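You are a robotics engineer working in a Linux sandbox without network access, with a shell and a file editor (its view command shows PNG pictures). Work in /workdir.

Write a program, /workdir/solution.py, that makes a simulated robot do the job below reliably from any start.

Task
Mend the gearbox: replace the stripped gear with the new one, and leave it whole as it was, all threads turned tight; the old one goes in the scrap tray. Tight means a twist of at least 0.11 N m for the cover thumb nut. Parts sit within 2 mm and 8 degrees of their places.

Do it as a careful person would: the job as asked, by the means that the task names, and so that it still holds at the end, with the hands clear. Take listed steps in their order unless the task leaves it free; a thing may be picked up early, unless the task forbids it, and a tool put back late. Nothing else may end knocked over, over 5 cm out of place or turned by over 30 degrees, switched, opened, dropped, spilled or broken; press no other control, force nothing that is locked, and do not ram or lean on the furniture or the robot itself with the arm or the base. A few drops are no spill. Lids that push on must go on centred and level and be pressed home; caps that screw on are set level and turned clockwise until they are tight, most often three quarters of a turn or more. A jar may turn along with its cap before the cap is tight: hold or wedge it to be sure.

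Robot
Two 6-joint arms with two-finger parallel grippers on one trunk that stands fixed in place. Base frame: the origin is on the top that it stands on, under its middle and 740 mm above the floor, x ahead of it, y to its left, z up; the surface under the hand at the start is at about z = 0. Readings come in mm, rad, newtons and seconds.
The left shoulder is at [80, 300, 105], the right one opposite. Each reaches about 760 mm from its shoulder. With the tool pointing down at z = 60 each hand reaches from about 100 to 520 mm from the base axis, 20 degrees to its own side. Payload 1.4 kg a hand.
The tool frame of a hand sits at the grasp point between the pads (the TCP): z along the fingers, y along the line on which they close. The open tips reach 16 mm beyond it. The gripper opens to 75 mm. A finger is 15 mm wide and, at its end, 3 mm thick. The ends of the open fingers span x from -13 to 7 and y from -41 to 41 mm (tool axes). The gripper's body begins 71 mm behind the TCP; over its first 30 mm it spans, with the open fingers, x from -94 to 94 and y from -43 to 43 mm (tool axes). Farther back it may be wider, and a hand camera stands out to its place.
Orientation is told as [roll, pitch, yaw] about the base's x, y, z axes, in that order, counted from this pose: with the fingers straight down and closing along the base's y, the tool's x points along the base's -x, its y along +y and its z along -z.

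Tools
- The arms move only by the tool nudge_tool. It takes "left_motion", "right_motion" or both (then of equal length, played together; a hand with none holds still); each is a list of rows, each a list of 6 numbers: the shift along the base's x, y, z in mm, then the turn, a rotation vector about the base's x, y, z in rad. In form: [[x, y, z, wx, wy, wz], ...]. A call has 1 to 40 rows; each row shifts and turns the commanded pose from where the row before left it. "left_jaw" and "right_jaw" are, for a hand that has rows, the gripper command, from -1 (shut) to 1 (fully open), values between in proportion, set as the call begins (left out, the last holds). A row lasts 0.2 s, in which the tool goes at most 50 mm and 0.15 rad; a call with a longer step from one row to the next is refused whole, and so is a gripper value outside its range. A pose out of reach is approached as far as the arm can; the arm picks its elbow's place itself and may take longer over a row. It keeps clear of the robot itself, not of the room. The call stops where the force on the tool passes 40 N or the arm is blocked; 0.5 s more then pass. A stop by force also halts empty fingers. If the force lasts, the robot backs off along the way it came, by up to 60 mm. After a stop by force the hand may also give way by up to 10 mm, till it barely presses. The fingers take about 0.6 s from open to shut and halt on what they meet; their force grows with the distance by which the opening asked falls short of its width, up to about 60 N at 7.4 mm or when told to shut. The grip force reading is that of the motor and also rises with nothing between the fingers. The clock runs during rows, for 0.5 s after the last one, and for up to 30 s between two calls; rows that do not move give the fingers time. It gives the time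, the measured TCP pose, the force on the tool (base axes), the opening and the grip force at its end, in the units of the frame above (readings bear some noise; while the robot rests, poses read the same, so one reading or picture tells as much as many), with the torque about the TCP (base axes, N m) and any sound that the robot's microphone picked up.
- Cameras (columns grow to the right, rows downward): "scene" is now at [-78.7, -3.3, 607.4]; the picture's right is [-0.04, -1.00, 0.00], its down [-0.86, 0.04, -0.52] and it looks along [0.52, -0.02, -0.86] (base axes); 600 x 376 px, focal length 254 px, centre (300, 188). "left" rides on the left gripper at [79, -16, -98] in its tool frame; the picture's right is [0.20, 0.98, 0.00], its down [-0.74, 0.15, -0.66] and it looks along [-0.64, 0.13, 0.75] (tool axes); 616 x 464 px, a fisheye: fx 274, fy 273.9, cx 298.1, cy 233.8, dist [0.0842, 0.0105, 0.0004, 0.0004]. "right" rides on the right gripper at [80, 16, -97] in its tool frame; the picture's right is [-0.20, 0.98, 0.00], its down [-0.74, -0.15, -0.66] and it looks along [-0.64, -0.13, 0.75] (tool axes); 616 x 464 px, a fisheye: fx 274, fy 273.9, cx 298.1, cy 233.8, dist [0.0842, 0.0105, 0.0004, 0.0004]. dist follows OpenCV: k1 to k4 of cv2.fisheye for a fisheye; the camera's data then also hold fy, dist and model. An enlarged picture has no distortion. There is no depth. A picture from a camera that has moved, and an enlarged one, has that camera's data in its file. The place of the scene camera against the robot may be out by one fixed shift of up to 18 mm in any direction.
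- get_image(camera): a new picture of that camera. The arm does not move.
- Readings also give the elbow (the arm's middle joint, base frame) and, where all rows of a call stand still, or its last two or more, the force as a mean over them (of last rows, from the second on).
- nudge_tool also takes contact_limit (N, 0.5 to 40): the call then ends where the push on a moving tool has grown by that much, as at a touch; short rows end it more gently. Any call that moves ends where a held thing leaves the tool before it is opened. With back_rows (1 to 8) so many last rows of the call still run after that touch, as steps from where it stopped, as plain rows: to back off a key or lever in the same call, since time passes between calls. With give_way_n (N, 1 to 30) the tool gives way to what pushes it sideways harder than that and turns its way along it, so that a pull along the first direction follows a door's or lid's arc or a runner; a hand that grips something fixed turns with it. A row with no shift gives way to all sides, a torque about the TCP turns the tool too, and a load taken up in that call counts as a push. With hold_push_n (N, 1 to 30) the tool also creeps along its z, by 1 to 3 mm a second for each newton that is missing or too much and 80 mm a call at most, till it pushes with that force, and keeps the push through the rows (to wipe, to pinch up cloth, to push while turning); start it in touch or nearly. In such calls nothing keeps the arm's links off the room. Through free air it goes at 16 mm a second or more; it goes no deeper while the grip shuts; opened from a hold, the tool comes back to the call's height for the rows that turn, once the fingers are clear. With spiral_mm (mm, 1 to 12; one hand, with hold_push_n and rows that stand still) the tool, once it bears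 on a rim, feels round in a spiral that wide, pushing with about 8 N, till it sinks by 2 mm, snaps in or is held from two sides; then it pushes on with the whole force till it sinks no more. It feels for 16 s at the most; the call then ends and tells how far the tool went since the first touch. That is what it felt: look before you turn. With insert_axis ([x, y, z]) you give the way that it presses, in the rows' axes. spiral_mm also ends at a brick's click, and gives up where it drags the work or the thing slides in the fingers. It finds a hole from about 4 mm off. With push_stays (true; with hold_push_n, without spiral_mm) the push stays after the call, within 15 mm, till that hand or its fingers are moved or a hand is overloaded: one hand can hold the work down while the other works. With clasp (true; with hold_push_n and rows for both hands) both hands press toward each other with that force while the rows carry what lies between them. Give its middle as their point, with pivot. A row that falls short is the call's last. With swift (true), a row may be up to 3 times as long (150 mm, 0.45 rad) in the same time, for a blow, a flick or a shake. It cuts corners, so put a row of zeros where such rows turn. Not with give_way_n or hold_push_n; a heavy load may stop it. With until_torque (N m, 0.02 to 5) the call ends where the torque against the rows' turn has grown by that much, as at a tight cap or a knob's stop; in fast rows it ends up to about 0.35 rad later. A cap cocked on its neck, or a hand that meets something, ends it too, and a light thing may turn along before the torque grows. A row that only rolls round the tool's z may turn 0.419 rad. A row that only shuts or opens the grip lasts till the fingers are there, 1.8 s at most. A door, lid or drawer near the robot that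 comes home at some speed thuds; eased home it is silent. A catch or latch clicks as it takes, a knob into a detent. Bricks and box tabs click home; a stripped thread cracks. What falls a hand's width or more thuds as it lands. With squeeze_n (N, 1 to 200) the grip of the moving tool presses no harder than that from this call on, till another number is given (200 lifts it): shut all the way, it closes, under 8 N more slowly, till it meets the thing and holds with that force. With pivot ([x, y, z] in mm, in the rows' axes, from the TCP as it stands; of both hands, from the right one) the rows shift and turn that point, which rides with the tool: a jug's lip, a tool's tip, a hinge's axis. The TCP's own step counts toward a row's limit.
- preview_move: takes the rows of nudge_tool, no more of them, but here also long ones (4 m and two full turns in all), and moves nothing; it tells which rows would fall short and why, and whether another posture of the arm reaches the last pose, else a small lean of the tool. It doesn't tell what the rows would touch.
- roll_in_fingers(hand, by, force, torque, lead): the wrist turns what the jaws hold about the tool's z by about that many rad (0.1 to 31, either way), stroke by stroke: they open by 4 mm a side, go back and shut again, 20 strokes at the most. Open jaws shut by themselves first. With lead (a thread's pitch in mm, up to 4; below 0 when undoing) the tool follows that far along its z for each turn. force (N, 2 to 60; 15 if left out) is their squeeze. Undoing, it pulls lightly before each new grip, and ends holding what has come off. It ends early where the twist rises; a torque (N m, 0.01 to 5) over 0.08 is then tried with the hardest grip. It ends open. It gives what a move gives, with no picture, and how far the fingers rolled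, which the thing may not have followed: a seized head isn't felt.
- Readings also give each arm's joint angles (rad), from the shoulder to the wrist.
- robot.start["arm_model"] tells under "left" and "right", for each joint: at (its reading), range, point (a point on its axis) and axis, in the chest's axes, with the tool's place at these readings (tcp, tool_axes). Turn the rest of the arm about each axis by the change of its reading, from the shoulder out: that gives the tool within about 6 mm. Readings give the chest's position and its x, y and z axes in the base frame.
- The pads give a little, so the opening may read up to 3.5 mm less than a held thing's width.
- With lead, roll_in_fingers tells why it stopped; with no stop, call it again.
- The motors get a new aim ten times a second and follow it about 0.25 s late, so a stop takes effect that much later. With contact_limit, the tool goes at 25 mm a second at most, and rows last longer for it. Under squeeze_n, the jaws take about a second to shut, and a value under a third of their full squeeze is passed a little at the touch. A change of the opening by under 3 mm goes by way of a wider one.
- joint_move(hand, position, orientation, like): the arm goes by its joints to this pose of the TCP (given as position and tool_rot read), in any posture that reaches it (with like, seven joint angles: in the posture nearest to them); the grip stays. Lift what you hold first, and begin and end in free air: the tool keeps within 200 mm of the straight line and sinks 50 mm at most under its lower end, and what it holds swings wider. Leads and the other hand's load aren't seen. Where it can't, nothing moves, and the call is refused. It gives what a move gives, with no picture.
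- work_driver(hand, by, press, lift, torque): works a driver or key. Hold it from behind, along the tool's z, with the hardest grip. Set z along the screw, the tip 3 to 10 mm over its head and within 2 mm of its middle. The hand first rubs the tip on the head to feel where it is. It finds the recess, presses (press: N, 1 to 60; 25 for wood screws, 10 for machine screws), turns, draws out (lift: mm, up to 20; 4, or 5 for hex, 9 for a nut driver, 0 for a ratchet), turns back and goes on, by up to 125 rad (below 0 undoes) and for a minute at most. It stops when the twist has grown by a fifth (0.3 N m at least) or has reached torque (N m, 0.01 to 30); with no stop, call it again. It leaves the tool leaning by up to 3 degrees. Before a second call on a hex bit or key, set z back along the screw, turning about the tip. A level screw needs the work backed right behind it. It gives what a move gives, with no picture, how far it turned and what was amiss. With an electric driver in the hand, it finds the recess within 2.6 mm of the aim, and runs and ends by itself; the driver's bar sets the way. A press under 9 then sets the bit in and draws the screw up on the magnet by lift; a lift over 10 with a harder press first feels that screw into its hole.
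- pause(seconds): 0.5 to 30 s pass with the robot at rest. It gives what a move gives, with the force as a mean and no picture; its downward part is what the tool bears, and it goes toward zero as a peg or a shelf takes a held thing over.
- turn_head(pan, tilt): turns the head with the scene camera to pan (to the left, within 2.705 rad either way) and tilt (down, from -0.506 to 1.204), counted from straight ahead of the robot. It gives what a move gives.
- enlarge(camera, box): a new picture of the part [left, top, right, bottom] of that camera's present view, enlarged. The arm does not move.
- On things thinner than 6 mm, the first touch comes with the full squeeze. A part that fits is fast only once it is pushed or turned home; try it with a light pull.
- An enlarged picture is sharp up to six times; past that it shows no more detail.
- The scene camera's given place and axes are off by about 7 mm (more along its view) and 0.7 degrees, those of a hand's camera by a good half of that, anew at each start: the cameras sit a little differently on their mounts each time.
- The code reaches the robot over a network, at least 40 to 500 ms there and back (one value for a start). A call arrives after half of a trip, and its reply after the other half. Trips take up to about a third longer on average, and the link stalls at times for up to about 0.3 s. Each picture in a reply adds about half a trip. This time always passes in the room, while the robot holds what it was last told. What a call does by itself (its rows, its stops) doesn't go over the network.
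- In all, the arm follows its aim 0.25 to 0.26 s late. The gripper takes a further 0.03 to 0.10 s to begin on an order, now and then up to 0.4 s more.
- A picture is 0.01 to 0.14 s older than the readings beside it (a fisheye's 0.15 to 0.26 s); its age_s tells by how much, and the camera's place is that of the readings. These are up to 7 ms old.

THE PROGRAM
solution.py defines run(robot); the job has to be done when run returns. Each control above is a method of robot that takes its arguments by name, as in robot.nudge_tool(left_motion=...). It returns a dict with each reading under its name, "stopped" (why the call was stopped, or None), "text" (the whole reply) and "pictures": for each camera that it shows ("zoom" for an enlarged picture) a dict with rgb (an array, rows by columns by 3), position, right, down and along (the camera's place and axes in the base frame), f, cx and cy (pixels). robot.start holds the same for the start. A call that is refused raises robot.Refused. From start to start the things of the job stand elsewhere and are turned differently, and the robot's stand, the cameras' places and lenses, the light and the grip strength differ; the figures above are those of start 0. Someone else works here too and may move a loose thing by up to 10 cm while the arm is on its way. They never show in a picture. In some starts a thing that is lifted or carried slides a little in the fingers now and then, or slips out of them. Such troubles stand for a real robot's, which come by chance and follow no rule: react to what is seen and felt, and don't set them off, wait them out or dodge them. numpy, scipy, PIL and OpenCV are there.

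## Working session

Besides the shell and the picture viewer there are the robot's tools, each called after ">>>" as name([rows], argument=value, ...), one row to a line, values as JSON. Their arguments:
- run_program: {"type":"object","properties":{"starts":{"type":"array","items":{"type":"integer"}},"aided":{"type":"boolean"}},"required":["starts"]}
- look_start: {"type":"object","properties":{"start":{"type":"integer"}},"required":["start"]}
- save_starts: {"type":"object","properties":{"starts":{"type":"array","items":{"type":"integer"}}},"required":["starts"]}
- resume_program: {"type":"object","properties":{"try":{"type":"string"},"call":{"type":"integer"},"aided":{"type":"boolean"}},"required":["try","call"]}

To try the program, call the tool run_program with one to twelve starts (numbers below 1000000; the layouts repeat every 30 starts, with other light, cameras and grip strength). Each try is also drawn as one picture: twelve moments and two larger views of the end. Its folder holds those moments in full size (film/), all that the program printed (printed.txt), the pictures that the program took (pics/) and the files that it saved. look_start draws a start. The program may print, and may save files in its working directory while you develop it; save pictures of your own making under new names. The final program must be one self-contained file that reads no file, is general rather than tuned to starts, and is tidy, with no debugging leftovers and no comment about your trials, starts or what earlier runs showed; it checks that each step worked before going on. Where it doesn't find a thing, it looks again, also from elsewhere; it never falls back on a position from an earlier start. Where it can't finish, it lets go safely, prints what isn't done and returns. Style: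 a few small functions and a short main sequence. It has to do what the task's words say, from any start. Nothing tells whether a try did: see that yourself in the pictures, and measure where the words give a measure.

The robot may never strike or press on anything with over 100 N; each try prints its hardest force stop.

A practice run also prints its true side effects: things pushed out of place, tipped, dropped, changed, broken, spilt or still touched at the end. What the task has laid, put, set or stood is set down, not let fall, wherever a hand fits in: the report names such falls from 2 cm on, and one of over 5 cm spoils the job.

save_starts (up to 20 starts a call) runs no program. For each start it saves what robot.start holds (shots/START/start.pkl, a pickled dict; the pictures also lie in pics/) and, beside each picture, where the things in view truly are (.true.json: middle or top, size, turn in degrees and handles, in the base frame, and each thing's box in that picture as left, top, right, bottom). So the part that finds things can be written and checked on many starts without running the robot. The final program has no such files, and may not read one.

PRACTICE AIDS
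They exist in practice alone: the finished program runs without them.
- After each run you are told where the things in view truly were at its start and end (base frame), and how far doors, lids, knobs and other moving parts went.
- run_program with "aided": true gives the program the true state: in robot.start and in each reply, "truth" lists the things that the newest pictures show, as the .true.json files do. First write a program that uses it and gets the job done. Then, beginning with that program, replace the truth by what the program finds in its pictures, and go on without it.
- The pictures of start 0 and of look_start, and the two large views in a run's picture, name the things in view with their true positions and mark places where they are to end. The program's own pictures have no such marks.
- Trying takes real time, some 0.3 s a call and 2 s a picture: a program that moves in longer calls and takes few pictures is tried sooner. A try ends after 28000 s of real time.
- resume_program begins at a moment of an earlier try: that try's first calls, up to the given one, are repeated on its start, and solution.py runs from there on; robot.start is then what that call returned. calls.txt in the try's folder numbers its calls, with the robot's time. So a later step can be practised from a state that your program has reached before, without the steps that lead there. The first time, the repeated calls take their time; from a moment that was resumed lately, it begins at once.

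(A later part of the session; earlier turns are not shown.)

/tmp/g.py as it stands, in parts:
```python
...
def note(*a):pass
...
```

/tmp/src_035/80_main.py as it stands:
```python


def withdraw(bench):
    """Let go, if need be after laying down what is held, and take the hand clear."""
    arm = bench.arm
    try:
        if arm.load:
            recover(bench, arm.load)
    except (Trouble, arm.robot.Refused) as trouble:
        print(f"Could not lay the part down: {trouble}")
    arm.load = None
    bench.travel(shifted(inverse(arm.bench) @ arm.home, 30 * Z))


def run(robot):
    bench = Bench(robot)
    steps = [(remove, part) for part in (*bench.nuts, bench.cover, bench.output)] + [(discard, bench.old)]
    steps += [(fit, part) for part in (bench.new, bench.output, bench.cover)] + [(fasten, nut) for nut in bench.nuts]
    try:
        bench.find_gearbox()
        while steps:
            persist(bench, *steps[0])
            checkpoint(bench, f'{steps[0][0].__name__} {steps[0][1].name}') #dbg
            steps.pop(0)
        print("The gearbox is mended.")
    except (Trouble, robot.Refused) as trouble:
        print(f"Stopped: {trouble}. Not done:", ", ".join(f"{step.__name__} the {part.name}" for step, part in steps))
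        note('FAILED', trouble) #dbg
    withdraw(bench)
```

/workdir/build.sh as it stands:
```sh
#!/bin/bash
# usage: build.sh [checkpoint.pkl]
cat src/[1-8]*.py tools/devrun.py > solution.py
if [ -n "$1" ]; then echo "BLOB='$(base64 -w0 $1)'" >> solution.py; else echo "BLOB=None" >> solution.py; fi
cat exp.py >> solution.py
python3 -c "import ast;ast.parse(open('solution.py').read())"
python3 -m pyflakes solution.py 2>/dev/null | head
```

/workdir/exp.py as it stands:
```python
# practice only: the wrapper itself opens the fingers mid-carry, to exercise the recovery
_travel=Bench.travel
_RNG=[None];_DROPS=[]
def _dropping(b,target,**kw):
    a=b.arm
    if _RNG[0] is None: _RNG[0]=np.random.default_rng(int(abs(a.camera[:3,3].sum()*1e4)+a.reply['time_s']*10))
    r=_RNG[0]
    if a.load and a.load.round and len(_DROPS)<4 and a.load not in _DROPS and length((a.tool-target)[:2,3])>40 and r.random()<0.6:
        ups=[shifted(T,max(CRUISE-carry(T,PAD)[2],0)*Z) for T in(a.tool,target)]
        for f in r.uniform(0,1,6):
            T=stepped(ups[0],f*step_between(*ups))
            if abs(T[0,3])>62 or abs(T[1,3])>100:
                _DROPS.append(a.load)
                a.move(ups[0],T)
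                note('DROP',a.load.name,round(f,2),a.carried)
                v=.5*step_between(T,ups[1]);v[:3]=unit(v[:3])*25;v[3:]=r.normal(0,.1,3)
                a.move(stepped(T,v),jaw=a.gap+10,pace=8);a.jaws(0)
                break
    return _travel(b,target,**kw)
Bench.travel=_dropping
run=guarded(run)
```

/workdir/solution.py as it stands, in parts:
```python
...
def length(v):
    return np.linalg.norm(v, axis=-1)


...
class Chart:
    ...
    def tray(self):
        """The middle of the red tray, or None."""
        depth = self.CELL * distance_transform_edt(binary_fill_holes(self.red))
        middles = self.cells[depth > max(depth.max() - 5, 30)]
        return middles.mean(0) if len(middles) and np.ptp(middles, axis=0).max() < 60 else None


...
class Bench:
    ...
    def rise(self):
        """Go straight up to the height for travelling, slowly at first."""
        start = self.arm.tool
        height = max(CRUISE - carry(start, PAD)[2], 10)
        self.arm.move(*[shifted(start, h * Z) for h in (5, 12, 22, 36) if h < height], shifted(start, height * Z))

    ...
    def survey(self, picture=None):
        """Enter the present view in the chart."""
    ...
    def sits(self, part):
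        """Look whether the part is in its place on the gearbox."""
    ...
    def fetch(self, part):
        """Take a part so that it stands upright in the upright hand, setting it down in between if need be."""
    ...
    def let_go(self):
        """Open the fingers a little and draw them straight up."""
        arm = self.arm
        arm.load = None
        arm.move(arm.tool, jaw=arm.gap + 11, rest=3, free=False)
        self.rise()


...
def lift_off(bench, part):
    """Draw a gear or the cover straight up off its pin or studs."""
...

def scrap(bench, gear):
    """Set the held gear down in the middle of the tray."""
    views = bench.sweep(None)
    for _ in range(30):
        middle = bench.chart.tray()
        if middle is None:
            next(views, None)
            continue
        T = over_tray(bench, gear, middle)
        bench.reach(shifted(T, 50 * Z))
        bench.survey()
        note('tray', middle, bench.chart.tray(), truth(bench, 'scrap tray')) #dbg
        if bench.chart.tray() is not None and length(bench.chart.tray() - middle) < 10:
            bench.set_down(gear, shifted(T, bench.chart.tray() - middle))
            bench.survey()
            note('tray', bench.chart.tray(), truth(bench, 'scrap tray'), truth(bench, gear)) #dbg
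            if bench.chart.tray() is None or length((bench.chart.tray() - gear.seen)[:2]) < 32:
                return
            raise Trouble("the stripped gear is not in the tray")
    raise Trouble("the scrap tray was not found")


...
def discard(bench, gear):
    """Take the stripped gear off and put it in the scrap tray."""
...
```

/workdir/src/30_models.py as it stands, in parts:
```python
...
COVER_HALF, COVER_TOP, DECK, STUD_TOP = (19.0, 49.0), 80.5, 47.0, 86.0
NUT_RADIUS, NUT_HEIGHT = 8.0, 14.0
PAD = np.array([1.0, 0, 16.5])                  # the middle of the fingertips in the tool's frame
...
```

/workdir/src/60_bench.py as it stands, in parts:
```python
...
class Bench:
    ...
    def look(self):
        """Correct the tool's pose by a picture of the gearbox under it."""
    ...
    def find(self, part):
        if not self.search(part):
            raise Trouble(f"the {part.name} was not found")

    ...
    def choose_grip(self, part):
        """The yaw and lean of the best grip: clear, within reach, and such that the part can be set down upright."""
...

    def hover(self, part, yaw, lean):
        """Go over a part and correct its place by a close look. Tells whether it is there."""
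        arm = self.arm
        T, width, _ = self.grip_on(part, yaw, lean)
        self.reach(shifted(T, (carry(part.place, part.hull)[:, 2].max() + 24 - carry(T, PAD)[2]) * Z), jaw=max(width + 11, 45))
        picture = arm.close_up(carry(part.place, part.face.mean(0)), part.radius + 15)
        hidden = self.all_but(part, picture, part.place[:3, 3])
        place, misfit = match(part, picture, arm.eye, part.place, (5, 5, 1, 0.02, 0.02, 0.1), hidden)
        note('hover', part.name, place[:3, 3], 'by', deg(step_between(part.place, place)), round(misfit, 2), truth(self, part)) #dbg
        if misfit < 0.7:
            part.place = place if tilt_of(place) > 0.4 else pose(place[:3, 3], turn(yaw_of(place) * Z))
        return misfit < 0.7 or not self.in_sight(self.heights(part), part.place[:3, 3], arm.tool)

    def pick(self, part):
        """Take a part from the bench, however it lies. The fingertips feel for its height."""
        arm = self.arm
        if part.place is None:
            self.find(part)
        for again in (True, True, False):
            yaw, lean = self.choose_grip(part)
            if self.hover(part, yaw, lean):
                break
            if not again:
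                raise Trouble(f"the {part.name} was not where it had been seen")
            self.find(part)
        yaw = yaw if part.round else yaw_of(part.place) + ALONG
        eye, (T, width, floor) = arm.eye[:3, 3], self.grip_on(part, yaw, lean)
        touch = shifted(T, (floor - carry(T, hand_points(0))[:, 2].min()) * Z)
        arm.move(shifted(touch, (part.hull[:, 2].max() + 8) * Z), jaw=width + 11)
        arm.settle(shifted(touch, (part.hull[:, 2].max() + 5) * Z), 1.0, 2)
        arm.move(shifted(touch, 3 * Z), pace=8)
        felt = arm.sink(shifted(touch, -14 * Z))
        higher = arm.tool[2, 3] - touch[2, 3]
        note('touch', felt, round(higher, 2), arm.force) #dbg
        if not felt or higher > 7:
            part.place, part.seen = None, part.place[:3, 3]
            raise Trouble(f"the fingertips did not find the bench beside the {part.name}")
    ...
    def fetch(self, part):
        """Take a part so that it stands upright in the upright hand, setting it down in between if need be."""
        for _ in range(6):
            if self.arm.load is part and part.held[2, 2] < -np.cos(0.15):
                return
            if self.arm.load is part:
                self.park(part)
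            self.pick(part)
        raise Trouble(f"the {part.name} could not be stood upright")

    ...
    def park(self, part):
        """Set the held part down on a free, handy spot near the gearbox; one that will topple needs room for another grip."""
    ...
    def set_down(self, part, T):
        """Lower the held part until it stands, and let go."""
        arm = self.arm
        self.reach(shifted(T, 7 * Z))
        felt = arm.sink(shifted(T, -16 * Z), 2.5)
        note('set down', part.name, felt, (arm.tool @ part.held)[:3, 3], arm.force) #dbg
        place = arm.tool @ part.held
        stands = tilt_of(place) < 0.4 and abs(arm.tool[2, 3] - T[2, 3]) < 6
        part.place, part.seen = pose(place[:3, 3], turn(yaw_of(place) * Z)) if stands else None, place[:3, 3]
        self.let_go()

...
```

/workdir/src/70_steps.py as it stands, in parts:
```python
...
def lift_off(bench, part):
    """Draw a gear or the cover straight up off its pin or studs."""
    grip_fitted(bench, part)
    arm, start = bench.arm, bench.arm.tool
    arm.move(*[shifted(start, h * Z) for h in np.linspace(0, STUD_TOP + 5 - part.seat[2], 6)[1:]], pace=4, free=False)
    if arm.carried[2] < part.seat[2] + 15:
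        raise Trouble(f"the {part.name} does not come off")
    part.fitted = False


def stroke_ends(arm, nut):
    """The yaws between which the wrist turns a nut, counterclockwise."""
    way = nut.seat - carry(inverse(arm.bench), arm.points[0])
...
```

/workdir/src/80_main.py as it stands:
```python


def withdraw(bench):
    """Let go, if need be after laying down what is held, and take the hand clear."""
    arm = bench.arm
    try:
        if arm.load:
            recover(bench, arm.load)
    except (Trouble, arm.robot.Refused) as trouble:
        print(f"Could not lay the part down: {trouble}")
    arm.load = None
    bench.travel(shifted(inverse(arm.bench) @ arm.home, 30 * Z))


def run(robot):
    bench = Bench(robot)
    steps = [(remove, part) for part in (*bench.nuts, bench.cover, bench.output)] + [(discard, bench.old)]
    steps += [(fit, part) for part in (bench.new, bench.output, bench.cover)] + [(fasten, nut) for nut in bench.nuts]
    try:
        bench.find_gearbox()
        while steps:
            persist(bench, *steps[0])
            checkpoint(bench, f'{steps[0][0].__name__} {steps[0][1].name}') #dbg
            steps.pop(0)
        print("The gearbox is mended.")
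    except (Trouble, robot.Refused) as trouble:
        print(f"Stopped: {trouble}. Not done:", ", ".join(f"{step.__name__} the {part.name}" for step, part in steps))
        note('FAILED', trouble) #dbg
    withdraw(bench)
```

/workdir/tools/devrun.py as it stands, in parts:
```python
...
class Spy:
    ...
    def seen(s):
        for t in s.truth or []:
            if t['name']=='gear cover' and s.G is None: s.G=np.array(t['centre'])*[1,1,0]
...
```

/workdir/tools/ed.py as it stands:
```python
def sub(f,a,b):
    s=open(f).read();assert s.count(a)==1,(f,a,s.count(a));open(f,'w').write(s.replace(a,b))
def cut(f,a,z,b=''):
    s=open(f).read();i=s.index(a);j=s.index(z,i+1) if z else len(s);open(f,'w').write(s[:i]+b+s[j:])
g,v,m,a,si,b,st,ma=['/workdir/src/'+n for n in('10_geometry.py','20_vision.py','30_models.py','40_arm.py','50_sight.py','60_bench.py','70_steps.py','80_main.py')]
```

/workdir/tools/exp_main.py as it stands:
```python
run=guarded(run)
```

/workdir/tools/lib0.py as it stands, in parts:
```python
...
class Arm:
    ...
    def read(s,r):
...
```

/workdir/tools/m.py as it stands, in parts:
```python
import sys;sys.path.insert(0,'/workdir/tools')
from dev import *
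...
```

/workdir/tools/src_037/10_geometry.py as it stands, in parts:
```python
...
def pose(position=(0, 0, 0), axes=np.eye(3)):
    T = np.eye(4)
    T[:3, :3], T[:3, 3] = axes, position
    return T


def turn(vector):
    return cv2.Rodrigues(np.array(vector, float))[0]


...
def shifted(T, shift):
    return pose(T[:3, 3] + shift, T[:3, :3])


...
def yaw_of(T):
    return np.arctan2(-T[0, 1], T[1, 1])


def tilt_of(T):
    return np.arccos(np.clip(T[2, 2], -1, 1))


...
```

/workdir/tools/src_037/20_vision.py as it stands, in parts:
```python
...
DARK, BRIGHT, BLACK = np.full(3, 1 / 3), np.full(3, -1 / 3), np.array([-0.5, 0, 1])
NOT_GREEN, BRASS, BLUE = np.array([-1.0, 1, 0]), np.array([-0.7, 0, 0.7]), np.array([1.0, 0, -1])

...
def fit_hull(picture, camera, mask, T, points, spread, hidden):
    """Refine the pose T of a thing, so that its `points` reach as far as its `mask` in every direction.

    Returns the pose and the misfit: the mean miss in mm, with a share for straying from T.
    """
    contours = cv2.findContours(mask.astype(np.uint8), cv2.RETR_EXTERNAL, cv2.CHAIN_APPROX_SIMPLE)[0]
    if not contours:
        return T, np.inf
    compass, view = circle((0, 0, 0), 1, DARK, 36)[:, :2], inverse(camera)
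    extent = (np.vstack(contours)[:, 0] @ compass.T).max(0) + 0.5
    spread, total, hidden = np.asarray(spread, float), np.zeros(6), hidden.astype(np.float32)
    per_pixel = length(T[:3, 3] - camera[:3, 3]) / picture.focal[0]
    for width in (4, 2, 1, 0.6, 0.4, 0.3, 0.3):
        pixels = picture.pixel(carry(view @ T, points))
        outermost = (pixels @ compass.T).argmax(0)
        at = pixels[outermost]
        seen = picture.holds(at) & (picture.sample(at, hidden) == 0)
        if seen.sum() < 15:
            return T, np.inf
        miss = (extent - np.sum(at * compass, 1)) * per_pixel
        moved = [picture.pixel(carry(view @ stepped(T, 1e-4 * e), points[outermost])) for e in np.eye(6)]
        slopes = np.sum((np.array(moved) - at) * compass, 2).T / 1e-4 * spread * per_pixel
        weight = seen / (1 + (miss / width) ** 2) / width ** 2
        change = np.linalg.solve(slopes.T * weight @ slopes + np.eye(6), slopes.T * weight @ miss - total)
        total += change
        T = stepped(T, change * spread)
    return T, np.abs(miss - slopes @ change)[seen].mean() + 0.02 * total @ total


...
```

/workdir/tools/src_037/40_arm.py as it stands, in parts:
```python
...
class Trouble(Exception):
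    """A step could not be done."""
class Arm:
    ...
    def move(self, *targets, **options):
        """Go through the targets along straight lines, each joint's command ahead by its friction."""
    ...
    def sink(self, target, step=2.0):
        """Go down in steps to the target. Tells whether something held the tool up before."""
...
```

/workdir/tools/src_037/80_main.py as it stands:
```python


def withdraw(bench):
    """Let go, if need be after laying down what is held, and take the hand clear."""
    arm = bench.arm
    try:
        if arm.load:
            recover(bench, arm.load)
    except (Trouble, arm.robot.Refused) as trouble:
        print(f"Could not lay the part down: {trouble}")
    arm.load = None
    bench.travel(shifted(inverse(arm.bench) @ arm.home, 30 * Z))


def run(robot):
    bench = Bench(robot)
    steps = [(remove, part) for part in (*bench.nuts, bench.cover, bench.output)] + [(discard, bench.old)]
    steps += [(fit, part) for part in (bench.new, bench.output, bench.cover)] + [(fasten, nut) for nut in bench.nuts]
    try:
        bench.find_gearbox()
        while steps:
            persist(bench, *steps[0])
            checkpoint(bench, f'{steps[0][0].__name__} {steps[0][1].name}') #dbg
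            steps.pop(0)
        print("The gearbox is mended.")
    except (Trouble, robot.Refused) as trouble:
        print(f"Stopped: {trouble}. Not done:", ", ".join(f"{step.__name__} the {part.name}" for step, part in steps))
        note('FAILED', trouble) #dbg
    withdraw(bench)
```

View /workdir/view/a.png

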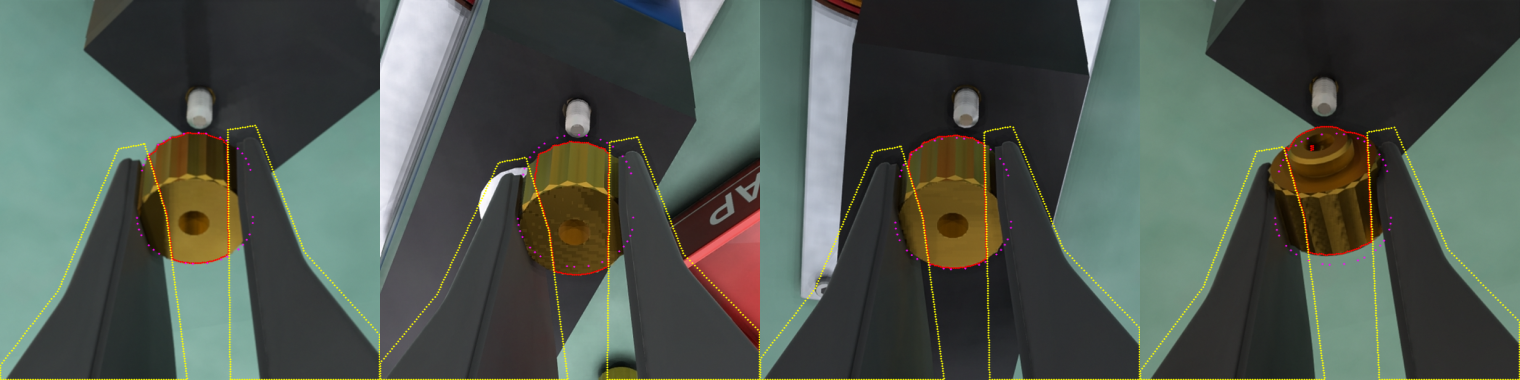

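```bash
cd /workdir; cat > /tmp/e.py <<'E'
import sys;sys.path.insert(0,'/workdir/tools')
from ed import *
sub(v,'seen.sum() < 15','seen.sum() < 12')
sub(b,'''    def hover(self, part, yaw, lean):
        """Go over a part and correct its place by a close look. Tells whether it is there."""''','''    def hover(self, part, yaw, lean, allowed):
        """Go over a part and correct its place by a close look. Tells whether it lies there as it was seen."""''')
sub(b,'''        if misfit < 0.7:
            part.place = place if tilt_of(place) > 0.4 else pose(place[:3, 3], turn(yaw_of(place) * Z))
        return misfit < 0.7 or''','''        if misfit < 0.7:
            part.place = place if tilt_of(place) > 0.4 else pose(place[:3, 3], turn(yaw_of(place) * Z))
        return misfit < allowed or''')
cut(b,'        if part.place is None:\n            self.find(part)\n        for again','        yaw = yaw if part.round','''        for again, allowed in enumerate((0.3, 0.7, 0.7)):
            if again or part.place is None:
                self.find(part)
            yaw, lean = self.choose_grip(part)
            if self.hover(part, yaw, lean, allowed):
                break
        else:
            raise Trouble(f"the {part.name} was not where it had been seen")
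''')
sub(b,'''(part.hull[:, 2].max() + 8) * Z), jaw=width + 11)''','''(part.hull[:, 2].max() + 8) * Z), jaw=width + (9 if part.ledge == 6 else 11))''')
sub(b,'''if self.arm.load is part and part.held[2, 2] < -np.cos(0.15):''','''if self.arm.load is part and part.held[2, 2] < -np.cos(0.15) and abs(part.gap - part.width) < 2.5:''')
sub(ma,'''        part.fitted = False
        return bench.park(part)
''','''        part.fitted = False
        bench.park(part)
        part.place = None
        return
''')
E
python3 /tmp/e.py; sed -n '/def pick/,/def fetch/p' src/60_bench.py
```

```text
    def pick(self, part):
        """Take a part from the bench, however it lies. The fingertips feel for its height."""
        arm = self.arm
        for again, allowed in enumerate((0.3, 0.7, 0.7)):
            if again or part.place is None:
                self.find(part)
            yaw, lean = self.choose_grip(part)
            if self.hover(part, yaw, lean, allowed):
                break
        else:
            raise Trouble(f"the {part.name} was not where it had been seen")
        yaw = yaw if part.round else yaw_of(part.place) + ALONG
        eye, (T, width, floor) = arm.eye[:3, 3], self.grip_on(part, yaw, lean)
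        touch = shifted(T, (floor - carry(T, hand_points(0))[:, 2].min()) * Z)
        arm.move(shifted(touch, (part.hull[:, 2].max() + 8) * Z), jaw=width + (9 if part.ledge == 6 else 11))
        arm.settle(shifted(touch, (part.hull[:, 2].max() + 5) * Z), 1.0, 2)
        arm.move(shifted(touch, 3 * Z), pace=8)
        felt = arm.sink(shifted(touch, -14 * Z))
        higher = arm.tool[2, 3] - touch[2, 3]
        note('touch', felt, round(higher, 2), arm.force) #dbg
        if not felt or higher > 7:
            part.place, part.seen = None, part.place[:3, 3]
            raise Trouble(f"the fingertips did not find the bench beside the {part.name}")
        sight = part.place[:3, 3] - eye
        part.place = shifted(part.place, sight * higher / sight[2])
        T = self.grip_on(part, yaw, lean)[0]
        arm.move(shifted(T, max(arm.tool[2, 3] + 1 - T[2, 3], 0) * Z))
        if arm.tool[2, 3] > T[2, 3] + 4:
            arm.sink(shifted(T, Z))
        self.close_on(part, part.place, width)
        arm.move(shifted(arm.tool, 25 * Z), pace=8)

    def fetch(self, part):Traceback (most recent call last):
  File "/tmp/e.py", line 23, in <module>
    sub(ma,'''        part.fitted = False
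    ~~~^^^^^^^^^^^^^^^^^^^^^^^^^^^^^^^^^^
            return bench.park(part)
            ^^^^^^^^^^^^^^^^^^^^^^^
    ...<3 lines>...
            return
            ^^^^^^
    ''')
    ^^^^
  File "/workdir/tools/ed.py", line 2, in sub
    s=open(f).read();assert s.count(a)==1,(f,a,s.count(a));open(f,'w').write(s.replace(a,b))
                            ^^^^^^^^^^^^^
AssertionError: ('/workdir/src/80_main.py', '        part.fitted = False\n        return bench.park(part)\n', 0)
```

```bash
cd /workdir; grep -n "^def " src/80_main.py; cat > /tmp/e.py <<'E'
import sys;sys.path.insert(0,'/workdir/tools')
from ed import *
sub(b,'''        arm.move(shifted(touch, (part.hull[:, 2].max() + 8) * Z), jaw=width + (9 if part.ledge == 6 else 11))''',
'''        onto_disc = part.ledge and tilt_of(part.place) < 0.4
        arm.move(shifted(touch, (part.hull[:, 2].max() + 8) * Z), jaw=2 * part.radius - 5.5 if onto_disc else width + 11)''')
for f in(st,ma):
    s=open(f).read()
    s=s.replace('''        part.fitted = False
        return bench.park(part)
''','''        part.fitted = False
        bench.park(part)
        part.place = None
        return
''')
    open(f,'w').write(s)
E
python3 /tmp/e.py; sed -n '/^def recover/,/^def persist/p' src/[78]*.py; sed -n '/^def discard/,/^def fit/p' src/[78]*.py
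```

```text
3:def withdraw(bench):
15:def run(robot):
def recover(bench, part):
    """After a trouble: get the hand clear and empty, and see whether the part is in its place."""
    arm = bench.arm
    if arm.load and not arm.holds:
        part.seen, part.place, arm.load = arm.carried, None, None
    if arm.load:
        bench.rise()
        bench.survey()
        part.fitted = False
        bench.park(part)
        part.place = None
        return
    bench.let_go()
    if part.place is None:
        part.fitted = bench.sits(part)


def persist(bench, step, part):
def discard(bench, gear):
    """Take the stripped gear off and put it in the scrap tray."""
    if gear.fitted:
        lift_off(bench, gear)
    if not bench.arm.load:
        bench.fetch(gear)
    scrap(bench, gear)


def fit(bench, part):
```

```bash
cd /workdir; cat > /tmp/e.py <<'E'
import sys;sys.path.insert(0,'/workdir/tools')
from ed import *
cut(st,'''    if arm.load:
        bench.rise()''','def persist','''    if arm.load:
        bench.rise()
        bench.survey()
        bench.park(part)
        part.fitted, part.place = False, None
    else:
        bench.let_go()
        part.fitted = part.place is None and bench.sits(part)


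''')
cut(st,'def discard','def fit','''def discard(bench, gear):
    """Take the stripped gear off and put it in the scrap tray."""
    if gear.fitted:
        lift_off(bench, gear)
    if gear.place is None or not in_tray(bench, gear.place[:3, 3]):
        bench.fetch(gear)
        scrap(bench, gear)


''')
sub(st,'''def scrap(bench, gear):''','''def in_tray(bench, point):
    middle = bench.chart.tray()
    return middle is not None and length((middle - point)[:2]) < 32


def scrap(bench, gear):''')
sub(st,'''if bench.chart.tray() is None or length((bench.chart.tray() - gear.seen)[:2]) < 32:''','''if bench.chart.tray() is None or in_tray(bench, gear.seen):''')
E
python3 /tmp/e.py
cat > final.sh <<'E'
#!/bin/bash
python3 - <<'P'
import glob,re,ast
s=''.join(open(f).read() for f in sorted(glob.glob('/workdir/src/[1-8]*.py')))
s='\n'.join(l for l in s.split('\n') if not l.rstrip().endswith('#dbg'))
s=re.sub(r'\n\n+(# -{20,} [^\n]*)\n\n+',r'\n\n\n\1\n\n',s)
s=re.sub(r'\n{4,}','\n\n\n',s).rstrip('\n')+'\n'
open('/workdir/solution.py','w').write(s)
t=ast.parse(s)
used={n.id for n in ast.walk(t) if isinstance(n,ast.Name) and isinstance(n.ctx,ast.Load)}|{n.attr for n in ast.walk(t) if isinstance(n,ast.Attribute) and isinstance(n.ctx,ast.Load)}
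defs={n.name for n in ast.walk(t) if isinstance(n,(ast.FunctionDef,ast.ClassDef))}|{n.id for n in ast.walk(t) if isinstance(n,ast.Name) and isinstance(n.ctx,ast.Store)}|{a.asname or a.name for n in ast.walk(t) if isinstance(n,(ast.Import,ast.ImportFrom)) for a in n.names}|{n.attr for n in ast.walk(t) if isinstance(n,ast.Attribute) and isinstance(n.ctx,ast.Store)}
print('unused',defs-used)
import builtins
args={n.arg for n in ast.walk(t) if isinstance(n,ast.arg)}|{n.name for n in ast.walk(t) if isinstance(n,ast.ExceptHandler)}
print('undefined',{n.id for n in ast.walk(t) if isinstance(n,ast.Name)}-defs-args-set(dir(builtins)))
for f in ast.walk(t):
    if isinstance(f,ast.FunctionDef):
        st={n.id for n in ast.walk(f) if isinstance(n,ast.Name) and isinstance(n.ctx,ast.Store)}|{a.arg for a in f.args.args}
        ld={n.id for n in ast.walk(f) if isinstance(n,ast.Name) and isinstance(n.ctx,ast.Load)}
        if st-ld-{'_','self'}: print(f.name,'unused locals',st-ld-{'_','self'})
print(len(s.split('\n')),'lines; longest',max(map(len,s.split('\n'))))
P
E
chmod +x final.sh; ./final.sh
```

```text
unused {'BRASS', '__init__', 'NUT_RADIUS', '_', 'run'}
undefined set()
set_down unused locals {'felt'}
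1565 lines; longest 133
```

```bash
cd /workdir; cat > /tmp/e.py <<'E'
import sys;sys.path.insert(0,'/workdir/tools')
from ed import *
sub(v,"NOT_GREEN, BRASS, BLUE = np.array([-1.0, 1, 0]), np.array([-0.7, 0, 0.7]), np.array([1.0, 0, -1])","NOT_GREEN, BLUE = np.array([-1.0, 1, 0]), np.array([1.0, 0, -1])")
sub(m,"NUT_RADIUS, NUT_HEIGHT = 8.0, 14.0","NUT_HEIGHT = 14.0")
sub(b,"felt = arm.sink(shifted(T, -16 * Z), 2.5)","arm.sink(shifted(T, -16 * Z), 2.5)")
sub(b,"note('set down', part.name, felt, ","note('set down', part.name, ")
E
python3 /tmp/e.py; ./final.sh; cp tools/exp_main.py exp.py; ./build.sh; cp -r src tools/src_041
```

```text
unused {'run', '_', '__init__'}
undefined set()
1565 lines; longest 133
```

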